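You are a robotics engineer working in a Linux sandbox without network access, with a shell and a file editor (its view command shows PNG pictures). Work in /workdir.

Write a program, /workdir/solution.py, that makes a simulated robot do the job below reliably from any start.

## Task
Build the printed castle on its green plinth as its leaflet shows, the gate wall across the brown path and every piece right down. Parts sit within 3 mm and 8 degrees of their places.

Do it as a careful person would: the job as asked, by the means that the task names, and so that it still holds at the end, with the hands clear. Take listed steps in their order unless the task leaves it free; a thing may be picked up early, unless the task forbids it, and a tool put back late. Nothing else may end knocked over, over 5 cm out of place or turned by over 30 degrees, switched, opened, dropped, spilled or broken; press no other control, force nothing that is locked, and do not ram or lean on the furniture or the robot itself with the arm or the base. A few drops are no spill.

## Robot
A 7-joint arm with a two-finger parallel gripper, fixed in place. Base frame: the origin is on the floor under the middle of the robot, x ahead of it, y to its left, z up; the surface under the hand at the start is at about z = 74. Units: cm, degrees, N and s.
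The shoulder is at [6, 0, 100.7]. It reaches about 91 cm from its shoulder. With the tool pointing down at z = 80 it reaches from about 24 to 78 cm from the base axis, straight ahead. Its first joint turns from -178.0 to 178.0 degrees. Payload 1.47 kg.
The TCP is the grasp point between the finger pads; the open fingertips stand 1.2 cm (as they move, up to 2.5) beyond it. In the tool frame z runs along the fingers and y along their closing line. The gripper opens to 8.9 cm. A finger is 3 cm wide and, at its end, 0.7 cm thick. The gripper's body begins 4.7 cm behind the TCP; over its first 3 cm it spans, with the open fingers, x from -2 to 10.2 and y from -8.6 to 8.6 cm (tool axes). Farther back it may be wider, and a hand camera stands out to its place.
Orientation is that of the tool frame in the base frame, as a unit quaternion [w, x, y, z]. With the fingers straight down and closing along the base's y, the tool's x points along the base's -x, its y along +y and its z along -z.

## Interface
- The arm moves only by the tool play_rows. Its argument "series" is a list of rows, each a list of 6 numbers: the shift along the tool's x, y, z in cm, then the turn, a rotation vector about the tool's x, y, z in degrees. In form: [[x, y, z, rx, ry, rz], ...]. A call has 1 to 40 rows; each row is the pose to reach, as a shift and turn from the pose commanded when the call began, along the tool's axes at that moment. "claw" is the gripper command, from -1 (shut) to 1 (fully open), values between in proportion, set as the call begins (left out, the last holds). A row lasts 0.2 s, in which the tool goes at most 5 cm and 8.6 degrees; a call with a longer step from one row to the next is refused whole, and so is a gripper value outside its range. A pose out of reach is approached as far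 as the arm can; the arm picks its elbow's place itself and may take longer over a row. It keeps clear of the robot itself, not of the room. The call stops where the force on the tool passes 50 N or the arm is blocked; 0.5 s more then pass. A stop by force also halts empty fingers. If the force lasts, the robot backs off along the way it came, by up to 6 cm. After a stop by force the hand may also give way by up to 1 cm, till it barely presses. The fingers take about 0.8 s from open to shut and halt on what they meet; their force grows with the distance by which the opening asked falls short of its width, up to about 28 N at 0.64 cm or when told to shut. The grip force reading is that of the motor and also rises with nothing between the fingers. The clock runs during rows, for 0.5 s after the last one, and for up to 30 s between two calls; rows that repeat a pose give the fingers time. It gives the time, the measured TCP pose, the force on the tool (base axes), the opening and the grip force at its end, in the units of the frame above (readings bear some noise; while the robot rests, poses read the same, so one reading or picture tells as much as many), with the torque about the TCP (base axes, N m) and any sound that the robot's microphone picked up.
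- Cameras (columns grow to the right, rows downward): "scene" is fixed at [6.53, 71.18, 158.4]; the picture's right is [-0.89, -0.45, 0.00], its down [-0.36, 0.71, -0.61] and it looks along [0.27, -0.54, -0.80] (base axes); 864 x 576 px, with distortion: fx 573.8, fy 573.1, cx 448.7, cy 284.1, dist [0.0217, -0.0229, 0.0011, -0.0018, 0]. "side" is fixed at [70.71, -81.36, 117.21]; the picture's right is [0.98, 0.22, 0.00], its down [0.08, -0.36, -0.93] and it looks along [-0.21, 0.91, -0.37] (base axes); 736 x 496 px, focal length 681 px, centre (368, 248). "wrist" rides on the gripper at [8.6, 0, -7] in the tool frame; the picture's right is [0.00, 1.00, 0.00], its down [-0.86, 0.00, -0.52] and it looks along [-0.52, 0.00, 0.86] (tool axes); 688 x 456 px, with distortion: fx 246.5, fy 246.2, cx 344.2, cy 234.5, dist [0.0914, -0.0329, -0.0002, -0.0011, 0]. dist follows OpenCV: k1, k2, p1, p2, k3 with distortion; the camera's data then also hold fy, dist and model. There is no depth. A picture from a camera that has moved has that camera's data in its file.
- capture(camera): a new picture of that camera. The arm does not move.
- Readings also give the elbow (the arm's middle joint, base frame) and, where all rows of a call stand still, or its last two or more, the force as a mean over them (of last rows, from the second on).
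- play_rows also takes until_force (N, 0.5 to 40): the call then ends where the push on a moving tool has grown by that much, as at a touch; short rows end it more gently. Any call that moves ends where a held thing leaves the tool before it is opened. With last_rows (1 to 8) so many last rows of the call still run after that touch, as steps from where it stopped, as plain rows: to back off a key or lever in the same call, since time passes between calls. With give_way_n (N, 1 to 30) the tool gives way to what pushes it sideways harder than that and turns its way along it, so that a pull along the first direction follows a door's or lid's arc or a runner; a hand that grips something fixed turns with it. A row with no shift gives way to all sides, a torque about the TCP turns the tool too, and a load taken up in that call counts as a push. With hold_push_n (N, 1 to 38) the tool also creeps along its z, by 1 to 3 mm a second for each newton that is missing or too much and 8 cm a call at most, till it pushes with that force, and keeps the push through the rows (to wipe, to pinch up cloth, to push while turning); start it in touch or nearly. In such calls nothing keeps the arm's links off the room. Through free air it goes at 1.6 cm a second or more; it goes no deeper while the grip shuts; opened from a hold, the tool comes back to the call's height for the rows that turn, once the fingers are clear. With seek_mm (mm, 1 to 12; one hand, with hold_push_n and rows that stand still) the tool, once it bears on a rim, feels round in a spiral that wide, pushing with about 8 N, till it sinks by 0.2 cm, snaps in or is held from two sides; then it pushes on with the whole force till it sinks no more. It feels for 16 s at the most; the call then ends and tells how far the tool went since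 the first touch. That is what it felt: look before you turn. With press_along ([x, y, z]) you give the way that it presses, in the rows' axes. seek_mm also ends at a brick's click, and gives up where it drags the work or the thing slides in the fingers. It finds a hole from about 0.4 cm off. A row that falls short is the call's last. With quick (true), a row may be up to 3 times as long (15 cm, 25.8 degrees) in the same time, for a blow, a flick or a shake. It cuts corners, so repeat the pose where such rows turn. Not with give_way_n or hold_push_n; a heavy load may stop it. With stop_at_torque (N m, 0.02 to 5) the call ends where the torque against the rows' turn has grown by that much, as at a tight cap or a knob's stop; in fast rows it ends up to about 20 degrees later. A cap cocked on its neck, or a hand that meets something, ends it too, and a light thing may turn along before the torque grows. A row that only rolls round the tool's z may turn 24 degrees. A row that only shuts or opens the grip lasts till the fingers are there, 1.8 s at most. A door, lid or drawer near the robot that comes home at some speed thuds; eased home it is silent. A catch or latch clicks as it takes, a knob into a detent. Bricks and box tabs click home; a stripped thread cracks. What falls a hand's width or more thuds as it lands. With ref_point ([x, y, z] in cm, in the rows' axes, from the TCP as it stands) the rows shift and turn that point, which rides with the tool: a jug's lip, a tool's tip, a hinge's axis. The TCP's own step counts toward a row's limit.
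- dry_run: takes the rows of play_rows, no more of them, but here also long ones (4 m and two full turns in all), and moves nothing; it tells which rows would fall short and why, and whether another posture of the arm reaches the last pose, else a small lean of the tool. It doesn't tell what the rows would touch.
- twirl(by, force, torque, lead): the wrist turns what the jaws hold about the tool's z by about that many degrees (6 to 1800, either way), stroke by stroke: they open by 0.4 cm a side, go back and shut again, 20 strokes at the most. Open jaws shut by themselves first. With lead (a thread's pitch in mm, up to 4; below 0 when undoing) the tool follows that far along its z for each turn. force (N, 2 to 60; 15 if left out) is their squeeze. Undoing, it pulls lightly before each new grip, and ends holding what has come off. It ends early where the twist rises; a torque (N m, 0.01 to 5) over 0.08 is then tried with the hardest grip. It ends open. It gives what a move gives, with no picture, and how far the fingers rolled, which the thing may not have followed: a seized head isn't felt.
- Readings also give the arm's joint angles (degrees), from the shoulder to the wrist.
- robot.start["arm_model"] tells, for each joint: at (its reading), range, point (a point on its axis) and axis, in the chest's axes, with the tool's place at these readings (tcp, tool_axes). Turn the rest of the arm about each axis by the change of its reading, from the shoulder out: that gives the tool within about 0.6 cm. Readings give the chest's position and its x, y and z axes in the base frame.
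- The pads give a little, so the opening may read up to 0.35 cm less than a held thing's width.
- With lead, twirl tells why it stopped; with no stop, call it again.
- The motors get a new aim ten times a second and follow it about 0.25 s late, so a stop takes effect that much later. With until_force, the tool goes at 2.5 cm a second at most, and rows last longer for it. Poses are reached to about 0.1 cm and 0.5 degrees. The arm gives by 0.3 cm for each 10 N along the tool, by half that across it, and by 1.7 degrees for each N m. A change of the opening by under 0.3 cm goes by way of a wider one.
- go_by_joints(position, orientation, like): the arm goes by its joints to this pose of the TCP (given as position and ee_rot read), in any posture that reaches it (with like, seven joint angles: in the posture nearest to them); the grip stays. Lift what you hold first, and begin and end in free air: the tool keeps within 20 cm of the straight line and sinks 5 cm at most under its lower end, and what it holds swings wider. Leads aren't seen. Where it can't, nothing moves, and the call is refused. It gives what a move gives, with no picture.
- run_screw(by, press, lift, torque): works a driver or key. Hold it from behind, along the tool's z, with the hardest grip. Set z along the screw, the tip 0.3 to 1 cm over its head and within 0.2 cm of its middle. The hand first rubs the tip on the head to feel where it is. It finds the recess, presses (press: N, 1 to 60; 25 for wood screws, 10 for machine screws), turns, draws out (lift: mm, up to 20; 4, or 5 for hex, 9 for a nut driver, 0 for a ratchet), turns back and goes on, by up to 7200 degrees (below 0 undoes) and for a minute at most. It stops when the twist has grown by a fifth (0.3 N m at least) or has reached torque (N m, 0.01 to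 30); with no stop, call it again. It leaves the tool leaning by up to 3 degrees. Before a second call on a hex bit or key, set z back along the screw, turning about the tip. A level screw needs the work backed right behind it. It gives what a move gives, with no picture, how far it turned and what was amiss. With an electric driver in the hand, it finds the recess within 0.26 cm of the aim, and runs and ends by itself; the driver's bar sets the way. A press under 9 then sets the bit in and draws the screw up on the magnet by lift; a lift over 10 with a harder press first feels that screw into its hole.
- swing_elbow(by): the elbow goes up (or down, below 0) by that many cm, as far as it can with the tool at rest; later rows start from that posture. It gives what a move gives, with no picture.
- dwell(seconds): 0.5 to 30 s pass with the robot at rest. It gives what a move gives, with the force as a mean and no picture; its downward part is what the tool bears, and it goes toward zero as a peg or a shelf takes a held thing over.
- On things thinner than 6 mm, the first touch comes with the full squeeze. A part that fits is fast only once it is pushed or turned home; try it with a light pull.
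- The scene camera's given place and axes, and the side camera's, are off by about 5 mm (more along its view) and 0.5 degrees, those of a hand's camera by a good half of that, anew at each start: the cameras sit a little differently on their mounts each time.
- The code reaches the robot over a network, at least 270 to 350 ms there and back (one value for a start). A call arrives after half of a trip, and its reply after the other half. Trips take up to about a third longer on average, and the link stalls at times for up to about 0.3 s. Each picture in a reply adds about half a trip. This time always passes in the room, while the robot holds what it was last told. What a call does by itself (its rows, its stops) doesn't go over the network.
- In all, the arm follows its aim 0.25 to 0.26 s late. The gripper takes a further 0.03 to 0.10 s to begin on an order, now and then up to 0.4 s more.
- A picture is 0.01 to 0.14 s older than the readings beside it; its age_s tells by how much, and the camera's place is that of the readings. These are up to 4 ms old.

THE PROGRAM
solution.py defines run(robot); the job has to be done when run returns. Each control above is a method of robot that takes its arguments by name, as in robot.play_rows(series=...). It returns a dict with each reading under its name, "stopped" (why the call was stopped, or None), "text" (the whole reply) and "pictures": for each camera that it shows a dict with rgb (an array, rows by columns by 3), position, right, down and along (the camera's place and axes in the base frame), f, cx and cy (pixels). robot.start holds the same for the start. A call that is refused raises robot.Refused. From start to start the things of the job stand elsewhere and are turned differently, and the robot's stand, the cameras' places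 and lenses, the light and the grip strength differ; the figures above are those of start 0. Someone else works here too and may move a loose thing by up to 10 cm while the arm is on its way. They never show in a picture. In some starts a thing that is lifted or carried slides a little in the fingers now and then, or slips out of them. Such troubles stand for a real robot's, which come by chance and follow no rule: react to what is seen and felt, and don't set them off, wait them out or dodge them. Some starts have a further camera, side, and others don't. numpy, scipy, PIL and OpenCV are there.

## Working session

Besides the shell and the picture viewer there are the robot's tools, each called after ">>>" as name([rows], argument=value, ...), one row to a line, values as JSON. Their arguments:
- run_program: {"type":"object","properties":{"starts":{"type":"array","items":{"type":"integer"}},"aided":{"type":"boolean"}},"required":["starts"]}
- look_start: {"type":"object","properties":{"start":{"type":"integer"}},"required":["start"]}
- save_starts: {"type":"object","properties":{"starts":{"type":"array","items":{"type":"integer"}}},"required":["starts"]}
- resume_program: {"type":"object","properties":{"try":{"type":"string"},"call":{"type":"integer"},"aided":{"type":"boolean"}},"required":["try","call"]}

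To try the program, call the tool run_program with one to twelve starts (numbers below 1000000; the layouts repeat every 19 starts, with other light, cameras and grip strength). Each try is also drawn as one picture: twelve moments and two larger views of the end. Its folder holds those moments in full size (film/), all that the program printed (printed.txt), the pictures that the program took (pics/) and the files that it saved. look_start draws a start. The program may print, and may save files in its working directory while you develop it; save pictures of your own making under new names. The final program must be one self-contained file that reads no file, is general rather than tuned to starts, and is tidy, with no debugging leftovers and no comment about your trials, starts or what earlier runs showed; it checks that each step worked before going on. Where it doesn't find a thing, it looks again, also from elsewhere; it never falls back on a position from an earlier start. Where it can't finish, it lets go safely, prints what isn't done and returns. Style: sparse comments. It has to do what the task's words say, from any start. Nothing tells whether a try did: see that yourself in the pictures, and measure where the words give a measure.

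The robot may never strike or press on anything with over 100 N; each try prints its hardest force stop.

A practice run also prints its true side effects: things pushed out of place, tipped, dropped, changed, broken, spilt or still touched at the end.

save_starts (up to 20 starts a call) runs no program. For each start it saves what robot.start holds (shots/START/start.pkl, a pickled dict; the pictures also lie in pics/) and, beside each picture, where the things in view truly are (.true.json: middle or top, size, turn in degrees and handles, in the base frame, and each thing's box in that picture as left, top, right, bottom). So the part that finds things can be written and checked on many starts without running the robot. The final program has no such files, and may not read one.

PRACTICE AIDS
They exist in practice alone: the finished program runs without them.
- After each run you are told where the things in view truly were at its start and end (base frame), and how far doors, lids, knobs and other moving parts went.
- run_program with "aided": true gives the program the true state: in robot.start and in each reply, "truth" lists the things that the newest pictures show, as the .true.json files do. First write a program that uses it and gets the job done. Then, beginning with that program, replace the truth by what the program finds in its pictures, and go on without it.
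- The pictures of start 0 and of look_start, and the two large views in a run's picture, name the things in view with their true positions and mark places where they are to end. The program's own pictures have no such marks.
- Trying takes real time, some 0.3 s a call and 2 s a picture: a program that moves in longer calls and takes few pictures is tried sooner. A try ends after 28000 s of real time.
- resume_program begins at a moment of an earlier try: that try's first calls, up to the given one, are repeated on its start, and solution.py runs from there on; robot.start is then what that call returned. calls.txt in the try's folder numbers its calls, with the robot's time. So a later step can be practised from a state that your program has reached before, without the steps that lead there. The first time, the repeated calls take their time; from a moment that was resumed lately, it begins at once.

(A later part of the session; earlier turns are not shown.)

>>> run_program(starts=[0], aided=true)

```text
start 0: the program ran to its end; ended at 46 s after 32 calls; force stops 0; side effects: none; picture: runs/002_start0/film.png
truly, at the start (base frame, cm): castle plinth middle [52.7, 18.7, 75.3], turned -45.0 degrees; round tower middle [57.8, 33.9, 77.9], turned -142.0 degrees; tower battlement middle [31.3, 44.1, 75.2], turned -144.0 degrees; pointed turret middle [33.2, 22.5, 77.0], turned 98.0 degrees; round tower middle [36.4, 10.1, 77.9], turned -122.0 degrees; tower battlement middle [27.2, 30.8, 75.2], turned 112.0 degrees; pointed turret middle [15.8, 31.5, 77.0], turned 42.0 degrees; round tower middle [39.7, 48.3, 77.9], turned -69.0 degrees; tower battlement middle [36.0, 34.4, 75.2], turned 120.0 degrees; pointed turret middle [19.4, 47.3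, 77.0], turned -81.0 degrees; round tower middle [48.6, 41.0, 77.9], turned -91.0 degrees; tower battlement middle [32.8, 56.2, 75.2], turned -174.0 degrees; pointed turret middle [8.7, 37.2, 77.0], turned -121.0 degrees; plain wall middle [64.4, -8.7, 76.6], turned 127.0 degrees; plain wall middle [68.6, -2.7, 76.6], turned 124.0 degrees; plain wall middle [74.9, 12.0, 76.6], turned 79.0 degrees
truly, at the end (base frame, cm): castle plinth middle [52.7, 18.7, 75.3], turned -45.0 degrees; round tower middle [57.8, 33.9, 77.9], turned -142.0 degrees; tower battlement middle [31.3, 44.1, 75.2], turned -144.0 degrees; pointed turret middle [33.2, 22.5, 77.0], turned 98.0 degrees; round tower middle [36.4, 10.1, 77.9], turned -122.0 degrees; tower battlement middle [27.2, 30.8, 75.2], turned 112.0 degrees; pointed turret middle [15.8, 31.5, 77.0], turned 42.0 degrees; round tower middle [39.7, 48.3, 77.9], turned -69.0 degrees; tower battlement middle [36.0, 34.4, 75.2], turned 120.0 degrees; pointed turret middle [19.4, 47.3, 77.0], turned -81.0 degrees; round tower middle [48.6, 41.0, 77.9], turned -91.0 degrees; tower battlement middle [32.8, 56.2, 75.2], turned -174.0 degrees; pointed turret middle [8.7, 37.2, 77.0], turned -121.0 degrees; plain wall middle [64.4, -8.7, 76.6], turned 127.0 degrees; plain wall middle [68.6, -2.7, 76.6], turned 124.0 degrees; plain wall middle [74.9, 12.0, 76.6], turned 79.0 degrees
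 74.9, 115.3, 72.4, 87.9, 151.2] []
go [43.5  43.5  86.41] err [-0.03 -7.93 -1.79] [ 3.53 -8.51 16.14] None F [-0.3, -0.1, -0.3] op 8.87 [-63.2, -79.7, 84.8, 117.7, 81.1, 80.9, 149.6] []
go [43.5 43.5 95. ] err [-1.45 -8.32 -1.92] [ 3.57 -8.62 16.14] None F [-0.8, -0.5, 0.8] op 8.87 [-61.2, -75.1, 74.8, 115.6, 72.2, 87.8, 151.2] []
go [30.5 33.5 95. ] err [-3.44 -4.22 -4.52] [ 3.46 -8.66 16.14] None F [-0.3, -0.3, -0.9] op 8.87 [-38.6, -104.7, 61.9, 143.2, 78.8, 109.5, 150.6] []
go [30.5  33.5  83.41] err [-1.64 -3.71 -4.42] [ 3.42 -8.55 16.14] None F [0.1, -0.2, 0.3] op 8.87 [-31.8, -101.0, 85.4, 147.0, 94.3, 92.8, 153.3] []
go [30.5 33.5 95. ] err [-3.5  -4.25 -4.61] [ 3.46 -8.66 16.03] None F [0.3, -0.3, 0.1] op 8.87 [-37.6, -103.1, 62.5, 143.4, 78.1, 107.8, 150.9] []
go [40.29  6.   95.  ] err [-12.9   16.86  -4.73] [ -0.69  -9.45 -19.13] None F [0.1, -0.4, 0.4] op 8.87 [-41.7, -111.3, 58.4, 151.7, 76.7, 114.9, 150.2] []
go [40.29  6.   85.41] err [-12.91  16.9    4.85] [ -0.58  -9.33 -19.24] None F [0.2, 0.4, 0.2] op 8.87 [-41.8, -111.2, 58.5, 151.6, 76.6, 114.9, 150.2] []
go [40.29  6.   95.  ] err [-14.29  16.4    4.59] [ -0.58  -9.33 -19.24] None F [0.3, 0.3, 0.4] op 8.87 [-52.4, -104.3, 40.9, 141.2, 62.7, 122.5, 144.6] []
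go [65.29 -6.   95.  ] err [-12.1   25.06   8.83] [ -0.69  -9.22 -19.13] None F [0.5, -0.5, -0.8] op 8.87 [-95.5, -78.8, 58.2, 102.9, 76.3, 110.3, 136.9] []
go [65.29 -6.   85.41] err [-10.59  25.55   9.05] [ -0.69  -9.22 -19.13] None F [0.5, 0.3, 0.1] op 8.87 [-93.1, -86.9, 66.7, 110.3, 84.5, 103.4, 136.4] []
go [65.29 -6.   95.  ] err [-12.13  25.2    8.91] [ -0.69  -9.22 -19.13] None F [0.6, 0.3, -0.5] op 8.87 [-95.4, -78.9, 58.1, 102.7, 76.4, 110.4, 137.2] []
go [74.29  0.   95.  ] err [-14.66  27.76  10.25] [ -0.69  -9.22 -19.13] None F [0.0, -0.6, 0.1] op 8.87 [-105.8, -73.9, 64.1, 77.1, 82.4, 109.6, 152.9] []
go [74.29  0.   85.41] err [-13.08  28.14  10.4 ] [ -0.69  -9.22 -19.13] None F [0.9, -0.1, -0.6] op 8.87 [-103.0, -82.6, 69.8, 85.5, 87.8, 102.1, 150.9] []
go [74.29  0.   95.  ] err [-14.69  27.82  10.21] [ -0.69  -9.22 -19.13] None F [0.9, -0.9, 0.2] op 8.87 [-105.6, -74.2, 64.0, 77.2, 82.6, 109.6, 153.0] []
go [ 69.34 -21.76  95.  ] err [-7.3  27.32  9.65] [ -4.17  -8.39 -18.92] None F [0.4, 0.2, 0.1] op 8.87 [-119.5, -72.0, 64.8, 89.5, 78.2, 108.2, 146.5] []
go [ 69.34 -21.76  85.41] err [-5.78 27.76  9.75] [ -4.06  -8.41 -19.04] None F [-0.2, -0.6, 0.0] op 8.87 [-117.1, -80.4, 71.5, 97.3, 85.1, 101.1, 144.9] []
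```

```bash
cd /workdir; ls runs/002_start0 runs/002_start0/pics; cut -c1-400 runs/002_start0/printed.txt | head -60; head -20 runs/002_start0/calls.txt
```

```text
runs/002_start0:
calls.txt
film
film.png
log.pkl
pics
printed.txt
solution.py

runs/002_start0/pics:
000_scene.json
000_scene.png
000_side.json
000_side.png
000_wrist.json
000_wrist.png
005_wrist.json
005_wrist.png
010_wrist.json
010_wrist.png
015_wrist.json
015_wrist.png
020_wrist.json
020_wrist.png
024_wrist.json
024_wrist.png
029_wrist.json
029_wrist.png
034_wrist.json
034_wrist.png
039_wrist.json
039_wrist.png
[{'name': 'castle plinth', 'centre': [52.7, 18.7, 75.3], 'size': [21.2, 21.2, 2.6], 'yaw': -45.0, 'tilt': 0, 'foot_top_z': [74.0, 76.6]}, {'name': 'round tower', 'centre': [57.8, 33.9, 77.9], 'size': [4.3, 4.3, 7.8], 'yaw': -142.0, 'tilt': 0, 'foot_top_z': [74.0, 81.8]}, {'name': 'tower battlement', 'centre': [31.3, 44.1, 75.2], 'size': [5.4, 5.4, 2.3], 'yaw': -144.0, 'tilt': 0, 'foot_top_z': [74.
go [ 52.65  -8.78 102.1 ] err [0. 0. 0.] [0. 0. 0.] None F [0.1, -0.1, -0.1] op 8.87 [-114.5, -48.5, 75.3, 105.2, 46.4, 90.5, 134.5] []
go [69.61 33.61 99.88] err [ -6.27 -15.32   0.74] [-3.44 -8.55 16.08] None F [0.6, -1.3, -0.5] op 8.87 [-145.9, -62.4, 109.1, 26.4, 51.8, 120.5, 156.0] []
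go [69.61 33.61 99.88] err [ -6.27 -15.3    0.79] [-3.4  -8.65 16.09] None F [-0.5, 0.1, 0.2] op 8.87 [-145.9, -62.4, 109.1, 26.5, 51.9, 120.5, 155.9] []
taken
dict_keys(['stopped', 'text', 'taken', 'truth', 'pictures'])
[{'name': 'castle plinth', 'centre': [52.7, 18.7, 75.3], 'size': [21.2, 21.2, 2.6], 'yaw': -45.0, 'tilt': 0, 'foot_top_z': [74.0, 76.6]}, {'name': 'round tower', 'centre': [57.8, 33.9, 77.9], 'size': [4.3, 4.3, 7.8], 'yaw': -142.0, 'tilt': 0, 'foot_top_z': [74.0, 81.8]}, {'name': 'tower battlement', 'centre': [31.3, 44.1, 75.2], 'size': [5.4, 5.4, 2.3], 'yaw': -144.0, 'tilt': 0, 'foot_top_z': [74.
go [69.61 33.61 99.88] err [ -6.27 -15.3    0.78] [-3.4  -8.65 16.09] None F [-0.3, 0.4, -0.6] op 8.87 [-145.9, -62.4, 109.1, 26.5, 51.9, 120.5, 155.9] []
go [50.74 16.74 95.  ] err [-9.03 -9.22 -3.12] [ 3.51 -8.77 16.14] None F [-0.1, 0.1, 0.7] op 8.87 [-63.3, -61.3, 63.5, 145.7, 60.0, 73.6, 117.1] []
go [50.74 16.74 86.83] err [-7.79 -8.87 -2.98] [ 3.42 -8.55 16.14] None F [0.7, 0.0, -0.9] op 8.87 [-68.9, -58.5, 79.9, 148.0, 72.2, 62.9, 113.0] []
go [50.74 16.74 95.  ] err [-9.1  -9.26 -3.09] [ 3.57 -8.62 16.14] None F [-0.8, 0.6, -0.1] op 8.87 [-64.1, -62.9, 63.6, 145.6, 60.9, 75.1, 116.4] []
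go [43.5 43.5 95. ] err [-1.35 -8.2  -1.99] [ 3.53 -8.51 16.14] None F [1.4, 0.1, -0.1] op 8.87 [-61.6, -75.2, 74.9, 115.3, 72.4, 87.9, 151.2] []
go [43.5  43.5  86.41] err [-0.03 -7.93 -1.79] [ 3.53 -8.51 16.14] None F [-0.3, -0.1, -0.3] op 8.87 [-63.2, -79.7, 84.8, 117.7, 81.1, 80.9, 149.6] []
go [43.5 43.5 95. ] err [-1.45 -8.32 -1.92] [ 3.57 -8.62 16.14] None F [-0.8, -0.5, 0.8] op 8.87 [-61.2, -75.1, 74.8, 115.6, 72.2, 87.8, 151.2] []
go [30.5 33.5 95. ] err [-3.44 -4.22 -4.52] [ 3.46 -8.66 16.14] None F [-0.3, -0.3, -0.9] op 8.87 [-38.6, -104.7, 61.9, 143.2, 78.8, 109.5, 150.6] []
go [30.5  33.5  83.41] err [-1.64 -3.71 -4.42] [ 3.42 -8.55 16.14] None F [0.1, -0.2, 0.3] op 8.87 [-31.8, -101.0, 85.4, 147.0, 94.3, 92.8, 153.3] []
go [30.5 33.5 95. ] err [-3.5  -4.25 -4.61] [ 3.46 -8.66 16.03] None F [0.3, -0.3, 0.1] op 8.87 [-37.6, -103.1, 62.5, 143.4, 78.1, 107.8, 150.9] []
go [40.29  6.   95.  ] err [-12.9   16.86  -4.73] [ -0.69  -9.45 -19.13] None F [0.1, -0.4, 0.4] op 8.87 [-41.7, -111.3, 58.4, 151.7, 76.7, 114.9, 150.2] []
go [40.29  6.   85.41] err [-12.91  16.9    4.85] [ -0.58  -9.33 -19.24] None F [0.2, 0.4, 0.2] op 8.87 [-41.8, -111.2, 58.5, 151.6, 76.6, 114.9, 150.2] []
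go [40.29  6.   95.  ] err [-14.29  16.4    4.59] [ -0.58  -9.33 -19.24] None F [0.3, 0.3, 0.4] op 8.87 [-52.4, -104.3, 40.9, 141.2, 62.7, 122.5, 144.6] []
go [65.29 -6.   95.  ] err [-12.1   25.06   8.83] [ -0.69  -9.22 -19.13] None F [0.5, -0.5, -0.8] op 8.87 [-95.5, -78.8, 58.2, 102.9, 76.3, 110.3, 136.9] []
go [65.29 -6.   85.41] err [-10.59  25.55   9.05] [ -0.69  -9.22 -19.13] None F [0.5, 0.3, 0.1] op 8.87 [-93.1, -86.9, 66.7, 110.3, 84.5, 103.4, 136.4] []
go [65.29 -6.   95.  ] err [-12.13  25.2    8.91] [ -0.69  -9.22 -19.13] None F [0.6, 0.3, -0.5] op 8.87 [-95.4, -78.9, 58.1, 102.7, 76.4, 110.4, 137.2] []
go [74.29  0.   95.  ] err [-14.66  27.76  10.25] [ -0.69  -9.22 -19.13] None F [0.0, -0.6, 0.1] op 8.87 [-105.8, -73.9, 64.1, 77.1, 82.4, 109.6, 152.9] []
go [74.29  0.   85.41] err [-13.08  28.14  10.4 ] [ -0.69  -9.22 -19.13] None F [0.9, -0.1, -0.6] op 8.87 [-103.0, -82.6, 69.8, 85.5, 87.8, 102.1, 150.9] []
go [74.29  0.   95.  ] err [-14.69  27.82  10.21] [ -0.69  -9.22 -19.13] None F [0.9, -0.9, 0.2] op 8.87 [-105.6, -74.2, 64.0, 77.2, 82.6, 109.6, 153.0] []
go [ 69.34 -21.76  95.  ] err [-7.3  27.32  9.65] [ -4.17  -8.39 -18.92] None F [0.4, 0.2, 0.1] op 8.87 [-119.5, -72.0, 64.8, 89.5, 78.2, 108.2, 146.5] []
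go [ 69.34 -21.76  85.41] err [-5.78 27.76  9.75] [ -4.06  -8.41 -19.04] None F [-0.2, -0.6, 0.0] op 8.87 [-117.1, -80.4, 71.5, 97.3, 85.1, 101.1, 144.9] []
1 1.1 s play_rows
2 3.8 s play_rows
3 5.0 s play_rows
4 5.4 s capture
5 6.8 s play_rows
6 9.5 s play_rows
7 11.2 s play_rows
8 11.5 s capture
9 13.3 s play_rows
10 15.7 s play_rows
11 17.3 s play_rows
12 17.6 s capture
13 19.4 s play_rows
14 21.9 s play_rows
15 23.5 s play_rows
16 23.8 s capture
17 25.6 s play_rows
18 26.9 s play_rows
19 27.9 s play_rows
20 28.2 s capture
```

View /workdir/runs/002_start0/film.png

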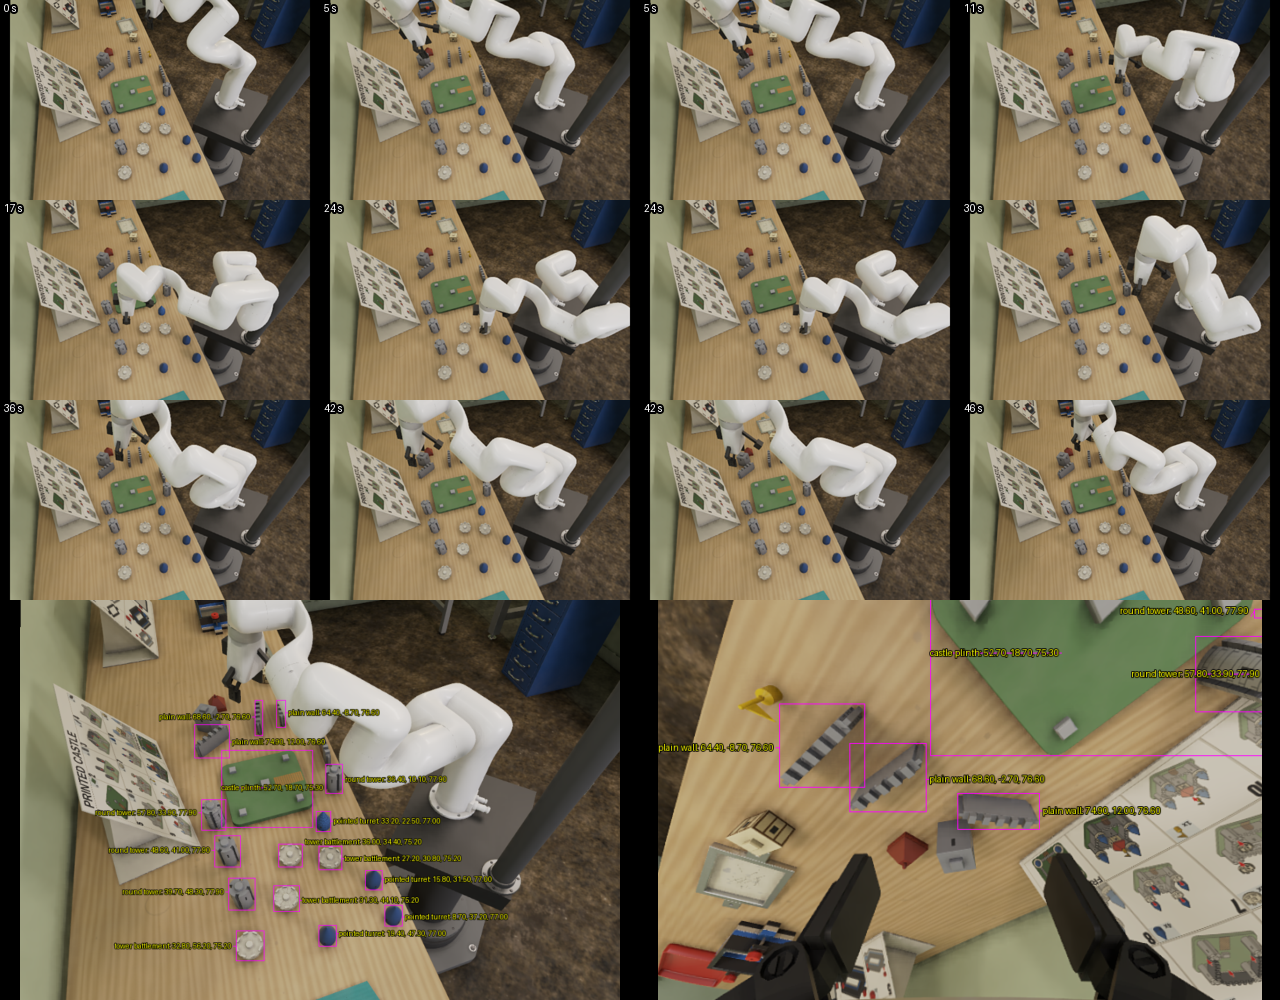

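```bash
cd /workdir; cat > dev/base0.py <<'EOF'
import numpy as np, cv2, pickle, time
from scipy.spatial.transform import Rotation as Rot

def quat_R(q):
    return Rot.from_quat([q[1], q[2], q[3], q[0]]).as_matrix()
def R_quat(R):
    q = Rot.from_matrix(R).as_quat()
    return [float(q[3]), float(q[0]), float(q[1]), float(q[2])]
def Rz(a):
    return Rot.from_euler('z', a, degrees=True).as_matrix()
def wrap(a, m=360.):
    return (a + m / 2) % m - m / 2
DOWN = np.diag([1., -1., -1.])
def tool(yaw, pitch=0):
    """yaw: direction of the tool's x (the camera's side)"""
    return Rz(yaw) @ DOWN @ Rot.from_euler('y', pitch, degrees=True).as_matrix()

class Kin:
    def __init__(s, start):
        m = start['arm_model']
        s.at = np.array(m['at']); s.rng = np.array(m['range'])
        C = np.array(start['chest axes']).T; c = np.array(start['chest position'])
        s.pt = np.array(m['point']) @ C.T + c; s.ax = np.array(m['axis']) @ C.T
        s.ax /= np.linalg.norm(s.ax, axis=1)[:, None]
        s.tcp = C @ np.array(m['tcp']) + c; s.R = C @ np.array(m['tool_axes']).T
    def fk(s, q):
        R = np.eye(3); t = np.zeros(3); P = []; A = []
        for i in range(7):
            P.append(R @ s.pt[i] + t); A.append(R @ s.ax[i])
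            Ri = cv2.Rodrigues(s.ax[i] * np.radians(q[i] - s.at[i]))[0]
            t = t + R @ (s.pt[i] - Ri @ s.pt[i]); R = R @ Ri
        return R @ s.tcp + t, R @ s.R, np.array(P), np.array(A)
    def ik(s, p, R):
        az = np.degrees(np.arctan2(p[1] - s.pt[0][1], p[0] - s.pt[0][0]))
        yaw = np.degrees(np.arctan2(R[1, 0], R[0, 0]))
        q = np.array([az, 0, 0, 100, 0, 80, wrap(az - yaw)])
        free = [0, 1, 3, 4, 5, 6]
        for it in range(40):
            t, Rq, P, A = s.fk(q)
            e = np.r_[p - t, 30 * cv2.Rodrigues(R @ Rq.T)[0].ravel()]
            if np.linalg.norm(e) < .02: return q
            J = np.vstack([np.cross(A, t - P).T, 30 * A.T])[:, free]
            d = np.degrees(np.linalg.solve(J.T @ J + np.eye(6), J.T @ e))
            q[free] += d * min(1, 20 / np.abs(d).max())
        return None

class Arm:
    def __init__(s, robot):
        s.r = robot; s.last = robot.start; s.log=[]; s.k = Kin(robot.start) if 'arm_model' in robot.start else Kin(pickle.load(open('/workdir/shots/0/start.pkl','rb')))
        s.p = np.array(robot.start['position'], float); s.R = quat_R(robot.start['ee_rot'])
    def rows(s, p, R, step=4.0, turn=8.0):
        d = s.R.T @ (np.array(p) - s.p); w = Rot.from_matrix(s.R.T @ R).as_rotvec(degrees=True)
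        n = int(max(1, np.ceil(np.linalg.norm(d) / step), np.ceil(np.linalg.norm(w) / turn)))
        return [list(map(float,np.r_[d, w] * k / n)) for k in range(1, n + 1)]
    def done(s, o, p, R, tag):
        s.last = o
        e = Rot.from_matrix(R.T@quat_R(o['ee_rot'])).as_rotvec(degrees=True)
        ep = np.array(o['position'])-p
        if o['stopped'] or np.linalg.norm(ep) > .5 or np.linalg.norm(e) > 2:
            s.p = np.array(o['position'], float); s.R = quat_R(o['ee_rot'])
            print(o['text'])
        else:
            s.p = np.array(p, float); s.R = R
        print(tag, o['time'], np.round(p,2), 'err', np.round(ep,2), np.round(e,2), o['stopped'], 'F',o['contact_force'], 'T', o['torque'], 'op',o['opening'], o['gripper_force'], o['joint angles'])
        return o
    def go(s, p, R=None, step=4.0, hold=1, **kw):
        R = s.R if R is None else R
        rows = s.rows(p, R, step)
        rows += [rows[-1]]*hold
        return s.done(s.r.play_rows(series=rows[:40], **kw), p, R, 'go')
    def jump(s, p, R):
        q = s.k.ik(np.array(p), R)
        print('ik', np.round(q,1))
        return s.done(s.r.go_by_joints(position=[float(x) for x in p], orientation=R_quat(R), like=[float(x) for x in q]), p, R, 'jump')
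    def cap(s, cam='wrist'):
        o = s.r.capture(camera=cam)
        o['state'] = {k: v for k, v in s.last.items() if k != 'pictures'}
        o['cmd'] = (s.p.copy(), s.R.copy())
        s.log.append(o)
        return o
EOF
cat > dev/e1.py <<'EOF'
def run(robot):
    a = Arm(robot)
    def look(target, yaw, dist, pitch=0):
        R = tool(yaw, pitch)
        ax = R @ np.array([-0.517, 0, 0.856])
        c = np.array(target) - ax * dist
        p = c - R @ np.array([8.6, 0, -7])
        try:
            if a.p[2]<96: a.go([a.p[0], a.p[1], 96])
            a.jump([p[0], p[1], max(p[2], 96)], R)
            a.go(p, R)
            o = a.cap()
        except robot.Refused as e:
            print('refused', e)
    look([68, 32, 86], 195, 22, 22)
    look([52.7, 18.7, 75], 45, 22)
    look([44, 44, 78], 135, 18)
    look([44, 44, 78], -45, 18)
    look([31, 34, 75], 45, 19)
    look([41, 6, 77], 45, 18)
    look([41, 6, 77], -135, 18)
    look([66, -6, 77], 45, 18)
    look([66, -6, 77], -135, 18)
    look([74, 0, 77], -90, 18)
    look([74, 0, 77], 135, 18)
    look([70, -22, 77], 90, 18)
    look([70, -22, 77], -90, 18)
    pickle.dump(a.log, open('log.pkl', 'wb'))
EOF
cat dev/base0.py dev/e1.py > solution.py
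```

```text
(no output)
```

>>> run_program(starts=[0], aided=true)

```text
start 0: the program crashed; ended at 0 s after 0 calls; force stops 0; side effects: none; picture: runs/003_start0/film.png
truly, at the start (base frame, cm): castle plinth middle [52.7, 18.7, 75.3], turned -45.0 degrees; round tower middle [57.8, 33.9, 77.9], turned -142.0 degrees; tower battlement middle [31.3, 44.1, 75.2], turned -144.0 degrees; pointed turret middle [33.2, 22.5, 77.0], turned 98.0 degrees; round tower middle [36.4, 10.1, 77.9], turned -122.0 degrees; tower battlement middle [27.2, 30.8, 75.2], turned 112.0 degrees; pointed turret middle [15.8, 31.5, 77.0], turned 42.0 degrees; round tower middle [39.7, 48.3, 77.9], turned -69.0 degrees; tower battlement middle [36.0, 34.4, 75.2], turned 120.0 degrees; pointed turret middle [19.4, 47.3, 77.0], turned -81.0 degrees; round tower middle [48.6, 41.0, 77.9], turned -91.0 degrees; tower battlement middle [32.8, 56.2, 75.2], turned -174.0 degrees; pointed turret middle [8.7, 37.2, 77.0], turned -121.0 degrees; plain wall middle [64.4, -8.7, 76.6], turned 127.0 degrees; plain wall middle [68.6, -2.7, 76.6], turned 124.0 degrees; plain wall middle [74.9, 12.0, 76.6], turned 79.0 degrees
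truly, at the end (base frame, cm): castle plinth middle [52.7, 18.7, 75.3], turned -45.0 degrees; round tower middle [57.8, 33.9, 77.9], turned -142.0 degrees; tower battlement middle [31.3, 44.1, 75.2], turned -144.0 degrees; pointed turret middle [33.2, 22.5, 77.0], turned 98.0 degrees; round tower middle [36.4, 10.1, 77.9], turned -122.0 degrees; tower battlement middle [27.2, 30.8, 75.2], turned 112.0 degrees; pointed turret middle [15.8, 31.5, 77.0], turned 42.0 degrees; round tower middle [39.7, 48.3, 77.9], turned -69.0 degrees; tower battlement middle [36.0, 34.4, 75.2], turned 120.0 degrees; pointed turret middle [19.4, 47.3, 77.0], turned -81.0 degrees; round tower middle [48.6, 41.0, 77.9], turned -91.0 degrees; tower battlement middle [32.8, 56.2, 75.2], turned -174.0 degrees; pointed turret middle [8.7, 37.2, 77.0], turned -121.0 degrees; plain wall middle [64.4, -8.7, 76.6], turned 127.0 degrees; plain wall middle [68.6, -2.7, 76.6], turned 124.0 degrees; plain wall middle [74.9, 12.0, 76.6], turned 79.0 degrees
Traceback (most recent call last):
  File "solution.py", line 95, in run
    look([68, 32, 86], 195, 22, 22)
    ~~~~^^^^^^^^^^^^^^^^^^^^^^^^^^^
  File "solution.py", line 90, in look
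    a.jump([p[0], p[1], max(p[2], 96)], R)
    ~~~~~~^^^^^^^^^^^^^^^^^^^^^^^^^^^^^^^^
  File "solution.py", line 73, in jump
    print('ik', np.round(q,1))
                ~~~~~~~~^^^^^
TypeError: unsupported operand type(s) for *: 'NoneType' and 'float'
```

```bash
cd /workdir; d=$(ls -d runs/* | tail -1); ls $d/pics; cut -c1-260 $d/printed.txt | head -90
```

```text
000_scene.json
000_scene.png
000_side.json
000_side.png
000_wrist.json
000_wrist.png
Traceback (most recent call last):
  File "solution.py", line 95, in run
    look([68, 32, 86], 195, 22, 22)
    ~~~~^^^^^^^^^^^^^^^^^^^^^^^^^^^
  File "solution.py", line 90, in look
    a.jump([p[0], p[1], max(p[2], 96)], R)
    ~~~~~~^^^^^^^^^^^^^^^^^^^^^^^^^^^^^^^^
  File "solution.py", line 73, in jump
    print('ik', np.round(q,1))
                ~~~~~~~~^^^^^
TypeError: unsupported operand type(s) for *: 'NoneType' and 'float'
```

```bash
cd /workdir; cat > /tmp/t.py <<'EOF'
exec(open('dev/base0.py').read())
s=pickle.load(open('shots/0/start.pkl','rb'))
k=Kin(s)
print(np.round(k.fk(np.zeros(7))[2],2),np.round(k.fk(np.zeros(7))[3],3), k.fk(np.zeros(7))[:2])
for i in range(1,19,3):
    s2=pickle.load(open(f'shots/{i}/start.pkl','rb'))
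    print(k.fk(s2['joint angles'])[0]-s2['position'], np.round(Kin(s2).fk(np.zeros(7))[0],2))
def look(target, yaw, dist, pitch=0):
    R = tool(yaw, pitch)
    ax = R @ np.array([-0.517, 0, 0.856])
    c = np.array(target) - ax * dist
    p = c - R @ np.array([8.6, 0, -7])
    q=k.ik(p,R); q2=k.ik(np.r_[p[:2],max(96,p[2])],R)
    print(np.round(c,1),np.round(p,1),np.round(ax,2),None if q is None else np.round(q),q2 is not None)
for pit in (-22,22): look([68, 32, 86], 195, 22, pit)
look([68, 32, 86], 225, 26, -22)
look([52.7, 18.7, 75], 45, 22)
look([44, 44, 78], 135, 18)
look([44, 44, 78], -45, 18)
look([31, 34, 75], 45, 19)
look([41, 6, 77], 45, 18)
look([41, 6, 77], -135, 18)
look([66, -6, 77], 45, 18)
look([66, -6, 77], -135, 18)
look([74, 0, 77], -90, 18)
look([74, 0, 77], 135, 18)
look([70, -22, 77], 90, 18)
look([70, -22, 77], -90, 18)
for z in (76,80,85,90,95,100,105,110):
    print(z,[r for r in range(15,90) if k.ik(np.array([r,0,z]),tool(0)) is not None][-1])
EOF
python3 /tmp/t.py
```

```text
[[ 5.9900e+00  0.0000e+00  1.0072e+02]
 [ 5.9900e+00  0.0000e+00  1.0072e+02]
 [ 5.9900e+00 -0.0000e+00  1.3002e+02]
 [ 1.1250e+01  0.0000e+00  1.3002e+02]
 [ 3.4900e+00  0.0000e+00  1.6426e+02]
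 [ 3.4900e+00  0.0000e+00  1.6426e+02]
 [-4.1100e+00  1.0000e-02  1.7396e+02]] [[ 0.  0.  1.]
 [-0.  1.  0.]
 [-0. -0.  1.]
 [ 0.  1.  0.]
 [-0. -0.  1.]
 [ 0.  1.  0.]
 [ 0. -0.  1.]] (array([-4.11460158e+00,  7.75221766e-03,  1.88936631e+02]), array([[-1.00000002e+00,  7.11498517e-05,  4.25082643e-05],
       [-7.11522012e-05, -1.00000002e+00, -5.52440075e-05],
       [ 4.25043344e-05, -5.52670327e-05,  1.00000000e+00]]))
[-0.04630916  0.0552587   0.02998899] [-4.0800e+00  1.0000e-02  1.8891e+02]
[-0.01645091 -0.01776008  0.0036618 ] [-4.1000e+00 -2.0000e-02  1.8892e+02]
[-0.01422613  0.01591762  0.05153275] [-4.0700e+00  1.0000e-02  1.8894e+02]
[-0.01835546 -0.01247819  0.03687933] [ -4.1    0.   188.94]
[ 0.00659851 -0.01998257  0.01342384] [-4.0900e+00 -1.0000e-02  1.8894e+02]
[-0.00170768 -0.055578    0.00310783] [ -4.09   0.   188.94]
[51.  27.4 99.2] [61.2 30.2 95.9] [ 0.77  0.21 -0.6 ] [  30.   17.    0.  104.   -9.   38. -159.] True
[ 64.6  31.1 107.7] [69.8 32.5 98. ] [ 0.15  0.04 -0.99] None False
[ 53.3  17.3 101.6] [60.8 24.8 98.3] [ 0.57  0.57 -0.6 ] [ 22.  11.   0. 108.  13.  41. 149.] True
[60.7 26.7 93.8] [54.7 20.7 86.8] [-0.37 -0.37 -0.86] [ 23.  17.   0. 112.  -0.  51. -22.] True
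[37.4 50.6 93.4] [43.5 44.5 86.4] [ 0.37 -0.37 -0.86] [ 50.  27.   0.  98.  -0.  55. -85.] True
[50.6 37.4 93.4] [44.5 43.5 86.4] [-0.37  0.37 -0.86] [48. 27.  0. 98. -0. 55. 93.] True
[37.9 40.9 91.3] [31.9 34.9 84.3] [-0.37 -0.37 -0.86] [ 53.   4.   0. 135.  -0.  41.   8.] True
[47.6 12.6 92.4] [41.5  6.5 85.4] [-0.37 -0.37 -0.86] [ 10. -10.   0. 149.  -0.  42. -35.] True
[34.4 -0.6 92.4] [40.5  5.5 85.4] [ 0.37  0.37 -0.86] [  9. -13.   0. 151.  -0.  42. 144.] True
[72.6  0.6 92.4] [66.5 -5.5 85.4] [-0.37 -0.37 -0.86] [ -5.  33.   0.  91.   0.  57. -50.] True
[ 59.4 -12.6  92.4] [65.5 -6.5 85.4] [ 0.37  0.37 -0.86] [ -6.  31.   0.  93.   0.  56. 129.] True
[74.  -9.3 92.4] [74.  -0.7 85.4] [-0.    0.52 -0.86] [-1. 50.  0. 62.  0. 68. 89.] True
[67.4  6.6 92.4] [73.5  0.5 85.4] [ 0.37 -0.37 -0.86] [   0.   48.    0.   65.    0.   67. -135.] True
[ 70.  -12.7  92.4] [ 70.  -21.3  85.4] [-0.   -0.52 -0.86] [ -18.   48.    0.   65.    0.   67. -108.] True
[ 70.  -31.3  92.4] [ 70.  -22.7  85.4] [-0.    0.52 -0.86] [-20.  49.   0.  63.   0.  68.  70.] True
76 78
80 78
85 77
90 76
95 75
100 73
105 71
110 68
```

```bash
cd /workdir; sed -i 's/look(\[68, 32, 86\], 195, 22, 22)/look([68, 32, 86], 225, 26, -22); look([74, 26, 86], 225, 20, -22); look([62, 38, 86], 245, 20, -22)/' dev/e1.py; cat dev/base0.py dev/e1.py > solution.py; python3 - <<'EOF'
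exec(open('dev/base0.py').read())
s=pickle.load(open('shots/0/start.pkl','rb'))
k=Kin(s)
def look(target, yaw, dist, pitch=0):
    R = tool(yaw, pitch)
    ax = R @ np.array([-0.517, 0, 0.856])
    c = np.array(target) - ax * dist
    p = c - R @ np.array([8.6, 0, -7])
    q=k.ik(p,R); q2=k.ik(np.r_[p[:2],max(96,p[2])],R)
    print(np.round(c,1),np.round(p,1),np.round(ax,2),None if q is None else np.round(q),q2 is not None)
look([74, 26, 86], 225, 20, -22); look([62, 38, 86], 245, 20, -22)
# leaflet corners by triangulation
def ray(c,uv):
    K=np.array([[c['f'],0,c['cx']],[0,c.get('fy',c['f']),c['cy']],[0,0,1]])
    x=cv2.undistortPoints(np.array([[uv]],float),K,np.array(c.get('dist',[0,0,0,0,0.])))[0,0]
    d=c['right']*x[0]+c['down']*x[1]+c['along']; return c['position'],d/np.linalg.norm(d)
def tri(rs):
    A=sum(np.eye(3)-np.outer(d,d) for o,d in rs); b=sum((np.eye(3)-np.outer(d,d))@o for o,d in rs); return np.linalg.solve(A,b)
P=s['pictures']
print(tri([ray(P['scene'],(50,121)),ray(P['side'],(725,96))]))
print(tri([ray(P['scene'],(91,304)),ray(P['side'],(497,69))]))
print(tri([ray(P['scene'],(196,207)),ray(P['side'],(652,283))]))
print('keep',tri([ray(P['scene'],(266,154)),ray(P['side'],(595,268))]))
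print('roof',tri([ray(P['scene'],(283,142)),ray(P['side'],(624,318))]))
print('storey',tri([ray(P['scene'],(355,100)),ray(P['side'],(576,407))]))
print('flag',tri([ray(P['scene'],(402,160)),ray(P['side'],(405,365))]))
EOF
```

```text
[62.7 14.7 98. ] [70.2 22.2 94.7] [ 0.57  0.57 -0.6 ] [ 17.  28.   0.  89.  15.  44. 143.] True
[55.2 23.5 98. ] [59.7 33.1 94.7] [ 0.34  0.73 -0.6 ] [ 28.  20.   0. 100.  19.  43. 131.] True
[ 99.54834784  30.46485238 100.23036439]
[ 64.82249039  54.08576635 100.4145105 ]
[91.31271573 18.95624233 73.96483342]
keep [81.37548529  5.47081444 81.33186609]
roof [84.24366815 -2.32613586 78.0393813 ]
storey [ 77.94807835 -22.13478544  77.93383369]
flag [ 59.65751325 -12.17215112  74.39558519]
```

```bash
cd /workdir; cat > dev/e1.py <<'EOF'
def run(robot):
    a = Arm(robot)
    def look(target, yaw, dist, pitch=0):
        R = tool(yaw, pitch)
        ax = R @ np.array([-0.517, 0, 0.856])
        c = np.array(target) - ax * dist
        p = c - R @ np.array([8.6, 0, -7])
        if a.k.ik(np.r_[p[:2],max(96,p[2])],R) is None or a.k.ik(p,R) is None:
            print('no ik', target, yaw); return
        try:
            if a.p[2]<96: a.go([a.p[0], a.p[1], 96])
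            a.jump([p[0], p[1], max(p[2], 96)], R)
            a.go(p, R)
            o = a.cap()
        except robot.Refused as e:
            print('refused', e)
    look([78, 36.5, 87], 236, 22, -25)
    look([84, 32, 86], 236, 18, -25)
    look([71, 41, 86], 236, 18, -25)
    look([52.7, 18.7, 75], 45, 22)
    look([44, 44, 78], 135, 18)
    look([44, 44, 78], -45, 18)
    look([31, 34, 75], 45, 19)
    look([41, 6, 77], 45, 18)
    look([41, 6, 77], -135, 18)
    look([66, -6, 77], 45, 18)
    look([66, -6, 77], -135, 18)
    look([81, 2, 77], -150, 19, -20)
    look([81, 2, 77], 150, 19, -20)
    look([77, -21, 77], 130, 18, -15)
    look([60, -12, 76], -90, 17)
    pickle.dump(a.log, open('log.pkl', 'wb'))
EOF
cat dev/base0.py dev/e1.py > solution.py
```

```text
(no output)
```

>>> run_program(starts=[0], aided=true)

```text
start 0: the program ran to its end; ended at 99 s after 54 calls; force stops 0; side effects: none; picture: runs/004_start0/film.png
truly, at the start (base frame, cm): castle plinth middle [52.7, 18.7, 75.3], turned -45.0 degrees; round tower middle [57.8, 33.9, 77.9], turned -142.0 degrees; tower battlement middle [31.3, 44.1, 75.2], turned -144.0 degrees; pointed turret middle [33.2, 22.5, 77.0], turned 98.0 degrees; round tower middle [36.4, 10.1, 77.9], turned -122.0 degrees; tower battlement middle [27.2, 30.8, 75.2], turned 112.0 degrees; pointed turret middle [15.8, 31.5, 77.0], turned 42.0 degrees; round tower middle [39.7, 48.3, 77.9], turned -69.0 degrees; tower battlement middle [36.0, 34.4, 75.2], turned 120.0 degrees; pointed turret middle [19.4, 47.3, 77.0], turned -81.0 degrees; round tower middle [48.6, 41.0, 77.9], turned -91.0 degrees; tower battlement middle [32.8, 56.2, 75.2], turned -174.0 degrees; pointed turret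 middle [8.7, 37.2, 77.0], turned -121.0 degrees; plain wall middle [64.4, -8.7, 76.6], turned 127.0 degrees; plain wall middle [68.6, -2.7, 76.6], turned 124.0 degrees; plain wall middle [74.9, 12.0, 76.6], turned 79.0 degrees
truly, at the end (base frame, cm): castle plinth middle [52.7, 18.7, 75.3], turned -45.0 degrees; round tower middle [57.8, 33.9, 77.9], turned -142.0 degrees; tower battlement middle [31.3, 44.1, 75.2], turned -144.0 degrees; pointed turret middle [33.2, 22.5, 77.0], turned 98.0 degrees; round tower middle [32.3, 14.0, 77.9], turned -119.0 degrees; tower battlement middle [27.2, 30.8, 75.2], turned 112.0 degrees; pointed turret middle [15.8, 31.5, 77.0], turned 42.0 degrees; round tower middle [39.7, 48.3, 77.9], turned -69.0 degrees; tower battlement middle [36.0, 34.4, 75.2], turned 120.0 degrees; pointed turret middle [19.4, 47.3, 77.0], turned -81.0 degrees; round tower middle [48.6, 41.0, 77.9], turned -91.0 degrees; tower battlement middle [32.8, 56.2, 75.2], turned -174.0 degrees; pointed turret middle [8.7, 37.2, 77.0], turned -121.0 degrees; plain wall middle [64.4, -8.7, 76.6], turned 127.0 degrees; plain wall middle [68.6, -2.7, 76.6], turned 124.0 degrees; plain wall middle [74.9, 12.0, 76.6], turned 79.0 degrees
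6, 0.0, 84.0, 0.0, 70.3, 128.8]
go 67.3 [65.5  -6.5  85.41] err [0.06 0.03 0.08] [ 0.11  0.04 -0.03] None F [0.5, 0.1, 0.4] T [0.01, -0.04, 0.02] op 8.87 0.0 [-5.6, 31.1, -0.7, 93.2, 0.4, 55.7, 128.5]
go 69.4 [65.5 -6.5 96. ] err [-0.    0.04  0.02] [ 0.11  0.04 -0.03] None F [0.4, -1.2, -1.6] T [0.03, -0.01, 0.0] op 8.87 0.1 [-5.0, 25.5, -1.5, 84.2, 0.6, 70.3, 128.4]
ik [ -3.   37.3   0.   71.5  13.2  55.  140.9]
jump 70.8 [77.26 -0.16 96.  ] err [-0.03 -0.02 -0.07] [-0.14  0.17  0.15] None F [0.0, -0.4, -0.7] T [0.03, -0.03, 0.03] op 8.87 0.0 [-3.5, 37.3, 0.6, 71.5, 12.7, 55.1, 141.3]
go 72.5 [77.26 -0.16 85.29] err [ 0.02 -0.03 -0.01] [-0.09 -0.07  0.11] None F [0.0, 0.3, 0.3] T [0.02, 0.01, -0.01] op 8.87 0.0 [-3.4, 43.2, 1.1, 79.5, 15.3, 41.3, 137.4]
go 74.5 [77.26 -0.16 96.  ] err [0.04 0.04 0.1 ] [ 0.05 -0.15  0.08] None F [-0.2, 0.3, 0.4] T [0.02, 0.0, -0.01] op 8.87 0.1 [-2.5, 37.2, -0.8, 71.4, 13.9, 55.0, 140.7]
ik [   6.5   38.2    0.    69.8  -14.1   56.5 -137.2]
jump 81.0 [77.26  4.16 96.  ] err [-0.   -0.02  0.  ] [-0.04 -0.25  0.14] None F [0.0, 0.0, -1.5] T [0.0, 0.0, 0.0] op 8.87 0.0 [5.0, 38.0, 2.4, 70.1, -16.0, 56.4, -136.2]
go 82.7 [77.26  4.16 85.29] err [-0.03  0.08 -0.08] [-0.01 -0.14  0.13] None F [-0.6, 0.5, 0.2] T [-0.01, -0.02, 0.03] op 8.87 0.0 [5.0, 43.8, 1.5, 78.3, -18.7, 42.9, -131.8]
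go 84.8 [77.26  4.16 96.  ] err [-0.11  0.04 -0.01] [ 0.02 -0.03  0.13] None F [0.6, 0.6, 0.0] T [0.0, -0.01, 0.01] op 8.87 0.0 [4.3, 38.0, 3.6, 70.1, -16.9, 56.7, -135.7]
ik [ -12.5   43.5    0.    59.2  -10.    65.5 -139.4]
jump 87.0 [ 75.16 -18.81  96.  ] err [-0.    0.2   0.02] [-0.02  0.04 -0.12] None F [0.2, -0.5, 0.6] T [-0.01, 0.0, 0.0] op 8.87 0.0 [-12.6, 43.5, 0.4, 59.3, -10.2, 65.7, -139.3]
go 89.4 [ 75.16 -18.81  84.94] err [-0.02  0.02 -0.03] [-0.02  0.04 -0.12] None F [0.7, 0.2, 0.4] T [0.02, 0.02, 0.02] op 8.87 0.1 [-13.1, 47.8, 0.3, 70.1, -11.8, 50.7, -136.6]
go 91.6 [ 75.16 -18.81  96.  ] err [-0.04  0.14  0.07] [-0.02  0.04 -0.12] None F [0.0, -0.4, 0.4] T [0.02, -0.01, -0.02] op 8.87 0.1 [-13.3, 43.3, 1.5, 59.5, -11.0, 65.6, -139.0]
ik [-12.7  16.4   0.   97.4  -0.   66.3  77.3]
jump 96.8 [ 60.   -12.19  96.  ] err [-0.01 -0.   -0.04] [-0.    0.16 -0.16] None F [-0.3, 0.3, 1.2] T [-0.01, 0.01, 0.03] op 8.87 0.0 [-9.1, 16.3, -4.1, 97.5, 1.1, 66.2, 76.3]
go 98.7 [ 60.   -12.19  83.55] err [ 0.04 -0.   -0.04] [-0.    0.16 -0.16] None F [-0.7, -1.1, -0.2] T [0.01, 0.01, 0.0] op 8.87 0.0 [-11.7, 24.7, -1.1, 106.9, 0.4, 48.4, 76.8]
```

```bash
cd /workdir; d=$(ls -d runs/* | tail -1); ls $d/pics/*.png; cut -c1-200 $d/printed.txt | head -40
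```

```text
runs/004_start0/pics/000_scene.png
runs/004_start0/pics/000_side.png
runs/004_start0/pics/000_wrist.png
runs/004_start0/pics/003_wrist.png
runs/004_start0/pics/007_wrist.png
runs/004_start0/pics/012_wrist.png
runs/004_start0/pics/017_wrist.png
runs/004_start0/pics/022_wrist.png
runs/004_start0/pics/027_wrist.png
runs/004_start0/pics/032_wrist.png
runs/004_start0/pics/037_wrist.png
runs/004_start0/pics/042_wrist.png
runs/004_start0/pics/047_wrist.png
runs/004_start0/pics/052_wrist.png
runs/004_start0/pics/057_wrist.png
runs/004_start0/pics/062_wrist.png
runs/004_start0/pics/067_wrist.png
ik [ 20.4  41.9   0.   64.8  17.7  53.9 136.4]
jump 3.6 [73.8  30.27 96.55] err [-0.01  0.02 -0.02] [0.02 0.16 0.08] None F [0.7, 0.8, 1.1] T [-0.04, 0.0, 0.02] op 8.87 0.1 [20.8, 41.9, -0.5, 64.7, 17.9, 54.0, 136.5]
go 4.8 [73.8  30.27 96.55] err [-0.04  0.02  0.03] [-0.04 -0.01  0.04] None F [0.2, -0.2, -0.2] T [0.02, -0.02, 0.0] op 8.87 0.0 [20.7, 41.8, -0.4, 64.8, 18.0, 53.9, 136.4]
no ik [84, 32, 86] 236
ik [ 28.2  37.4   0.   73.6  15.5  47.6 143.8]
jump 6.5 [68.66 37.52 96.  ] err [ 0.05 -0.1  -0.06] [0.1  0.05 0.17] None F [-0.1, 1.4, -0.2] T [0.0, -0.01, 0.01] op 8.87 0.1 [28.9, 37.4, -1.1, 73.6, 16.2, 47.8, 143.6]
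go 7.9 [68.66 37.52 93.32] err [-0.02  0.02 -0.09] [-0.06  0.09  0.21] None F [0.3, 0.1, 0.1] T [0.0, 0.02, -0.01] op 8.87 0.0 [28.9, 38.6, -0.7, 76.0, 17.0, 44.2, 142.6]
go 9.6 [68.66 37.52 96.  ] err [0.04 0.05 0.02] [0.08 0.03 0.12] None F [0.5, 0.7, 0.1] T [-0.04, -0.03, 0.0] op 8.87 0.1 [29.0, 37.6, -1.2, 73.3, 16.4, 47.9, 143.6]
ik [ 23.   11.5   0.  103.9  -0.   64.6 -22. ]
jump 13.9 [54.66 20.66 96.  ] err [-0.01  0.01  0.05] [ 0.02  0.26 -0.13] None F [1.0, -0.6, 1.0] T [0.02, -0.02, 0.02] op 8.87 0.0 [18.5, 11.4, 4.9, 104.0, -1.0, 64.4, -21.4]
go 15.6 [54.66 20.66 86.83] err [-0.02 -0.04 -0.07] [-0.04  0.11 -0.13] None F [0.6, 0.0, 0.5] T [-0.02, 0.05, 0.0] op 8.87 0.0 [22.3, 17.4, 0.7, 111.9, -0.2, 50.7, -22.0]
go 17.7 [54.66 20.66 96.  ] err [0.05 0.02 0.07] [ 0.02  0.26 -0.13] None F [-0.3, -0.3, 0.0] T [0.01, 0.01, -0.04] op 8.87 0.0 [22.0, 11.5, 1.1, 103.8, -0.2, 64.5, -21.9]
ik [ 49.9  22.1   0.   89.2  -0.   68.7 -85.1]
jump 19.9 [43.5 44.5 96. ] err [-0.02  0.05  0.  ] [-0.19 -0.17 -0.18] None F [0.5, -0.6, -0.4] T [0.01, 0.02, -0.02] op 8.87 0.1 [47.8, 21.9, 2.7, 89.5, -1.3, 68.4, -84.5]
go 21.6 [43.5  44.5  86.41] err [-0.04 -0.03  0.  ] [ 0.11 -0.04  0.03] None F [-0.9, 1.1, 0.2] T [0.04, 0.01, -0.01] op 8.87 0.0 [47.0, 27.2, 3.4, 97.8, -1.8, 55.1, -84.0]
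go 23.7 [43.5 44.5 96. ] err [-0.01  0.01  0.03] [-0.06  0.15  0.03] None F [-0.7, -0.1, -0.1] T [0.0, -0.01, -0.01] op 8.87 0.1 [46.2, 22.1, 4.5, 89.1, -1.8, 68.8, -84.0]
ik [48.5 21.8  0.  89.6 -0.  68.6 93.5]
jump 28.1 [44.5 43.5 96. ] err [-0.02  0.01  0.  ] [ 0.11 -0.04  0.03] None F [0.1, 0.5, -0.3] T [0.0, -0.01, -0.04] op 8.87 0.0 [49.1, 21.7, -0.7, 89.8, 0.3, 68.4, 93.4]
go 29.8 [44.5  43.5  86.41] err [-0.02 -0.   -0.1 ] [ 0.11 -0.04 -0.08] None F [-0.3, 0.1, -0.2] T [0.02, 0.0, -0.01] op 8.87 0.0 [48.9, 27.1, -0.4, 98.2, 0.2, 54.7, 93.3]
go 32.0 [44.5 43.5 96. ] err [0.04 0.08 0.06] [ 0.15  0.06 -0.08] None F [0.4, 0.9, 0.0] T [-0.04, 0.0, 0.01] op 8.87 0.0 [48.7, 21.9, -0.2, 89.4, 0.1, 68.5, 93.4]
ik [ 53.4  -6.2   0.  125.   -0.   61.1   8.4]
jump 34.7 [31.86 34.86 96.  ] err [-0.04  0.02 -0.01] [-0.04  0.11  0.08] None F [-0.2, 0.1, 0.6] T [0.06, -0.05, -0.02] op 8.87 0.1 [45.2, -6.3, 8.0, 125.2, 1.0, 61.0, 7.8]
go 36.3 [31.86 34.86 84.26] err [-0.1  -0.02 -0.07] [ 0.    0.   -0.03] None F [0.6, 0.4, 0.1] T [0.02, -0.03, -0.01] op 8.87 0.2 [44.6, 4.2, 8.9, 134.7, -1.0, 41.2, 9.3]
go 38.5 [31.86 34.86 96.  ] err [-0.05 -0.   -0.04] [-0.04  0.11  0.08] None F [-1.1, 0.2, 0.0] T [0.01, -0.04, 0.01] op 8.87 0.2 [43.8, -6.3, 9.3, 125.2, 1.2, 61.0, 7.6]
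ik [ 10.4 -20.5   0.  138.7  -0.   61.8 -34.7]
jump 40.4 [41.5  6.5 96. ] err [-0.08 -0.11  0.02] [ 0.11  0.04 -0.03] None F [-0.5, -0.7, -0.5] T [0.02, -0.09, 0.0] op 8.87 0.1 [10.5, -20.7, -0.3, 138.8, 0.0, 62.0, -34.8]
go 42.0 [41.5   6.5  85.41] err [ 0.05  0.05 -0.07] [ 0.19 -0.17 -0.13] None F [0.0, -0.4, 0.9] T [0.0, -0.02, -0.03] op 8.87 0.1 [10.7, -10.0, -0.3, 148.3, 0.0, 41.9, -34.7]
go 44.2 [41.5  6.5 96. ] err [-0.03  0.01 -0.04] [ 0.04 -0.11 -0.13] None F [-0.9, 0.8, 0.9] T [-0.04, 0.01, -0.04] op 8.87 0.0 [10.6, -20.6, -0.2, 138.7, 0.0, 62.0, -34.7]
ik [  9.  -22.9   0.  140.7  -0.   62.3 144. ]
jump 48.7 [40.5  5.5 96. ] err [0.02 0.06 0.01] [ 0.11  0.04 -0.03] None F [-0.1, 0.1, 0.4] T [0.01, 0.0, 0.01] op 8.87 0.1 [7.2, -23.0, 1.8, 140.6, 0.7, 62.2, 143.5]
go 50.3 [40.5   5.5  85.41] err [-0.06  0.06  0.04] [ 0.11  0.04 -0.13] None F [-0.3, 1.0, -0.1] T [-0.02, 0.0, 0.0] op 8.87 0.1 [6.4, -12.8, 2.9, 150.9, 0.8, 41.9, 143.5]
go 52.5 [40.5  5.5 96. ] err [-0.03 -0.02  0.07] [ 0.15 -0.06 -0.13] None F [-0.6, -0.2, -0.6] T [0.0, -0.02, 0.01] op 8.87 0.1 [8.4, -23.2, 0.6, 140.8, 0.2, 62.3, 143.8]
ik [ -5.2  27.6   0.   81.    0.   71.4 -50.2]
jump 57.3 [66.5 -5.5 96. ] err [ 0.03  0.05 -0.03] [0.21 0.09 0.08] None F [0.5, -0.3, 0.1] T [0.05, -0.03, 0.0] op 8.87 0.2 [-6.4, 27.7, 1.5, 80.9, -0.5, 71.5, -49.8]
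go 59.0 [66.5  -5.5  85.41] err [ 0.02 -0.02 -0.14] [0.32 0.13 0.08] None F [0.8, -0.6, -0.5] T [-0.01, 0.01, -0.01] op 8.87 0.1 [-6.5, 33.1, 1.5, 90.4, -0.7, 56.7, -49.7]
go 61.1 [66.5 -5.5 96. ] err [ 0.   -0.07  0.03] [-0.11 -0.04  0.08] None F [-0.5, 0.1, 0.2] T [0.01, 0.02, 0.0] op 8.87 0.0 [-6.5, 27.6, 1.7, 81.0, -0.9, 71.3, -49.6]
ik [ -6.2  25.6   0.   84.    0.   70.4 128.8]
jump 65.7 [65.5 -6.5 96. ] err [ 0.04 -0.02 -0.02] [ 0.11  0.04 -0.03] None F [-0.2, 0.6, -0.3] T [-0.01, -0.01, -0.05] op 8.87 0.1 [-6.2, 25.6, 0.0, 84.0, 0.0, 70.3, 128.8]
go 67.3 [65.5  -6.5  85.41] err [0.06 0.03 0.08] [ 0.11  0.04 -0.03] None F [0.5, 0.1, 0.4] T [0.01, -0.04, 0.02] op 8.87 0.0 [-5.6, 31.1, -0.7, 93.2, 0.4, 55.7, 128.5]
go 69.4 [65.5 -6.5 96. ] err [-0.    0.04  0.02] [ 0.11  0.04 -0.03] None F [0.4, -1.2, -1.6] T [0.03, -0.01, 0.0] op 8.87 0.1 [-5.0, 25.5, -1.5, 84.2, 0.6, 70.3, 128.4]
```

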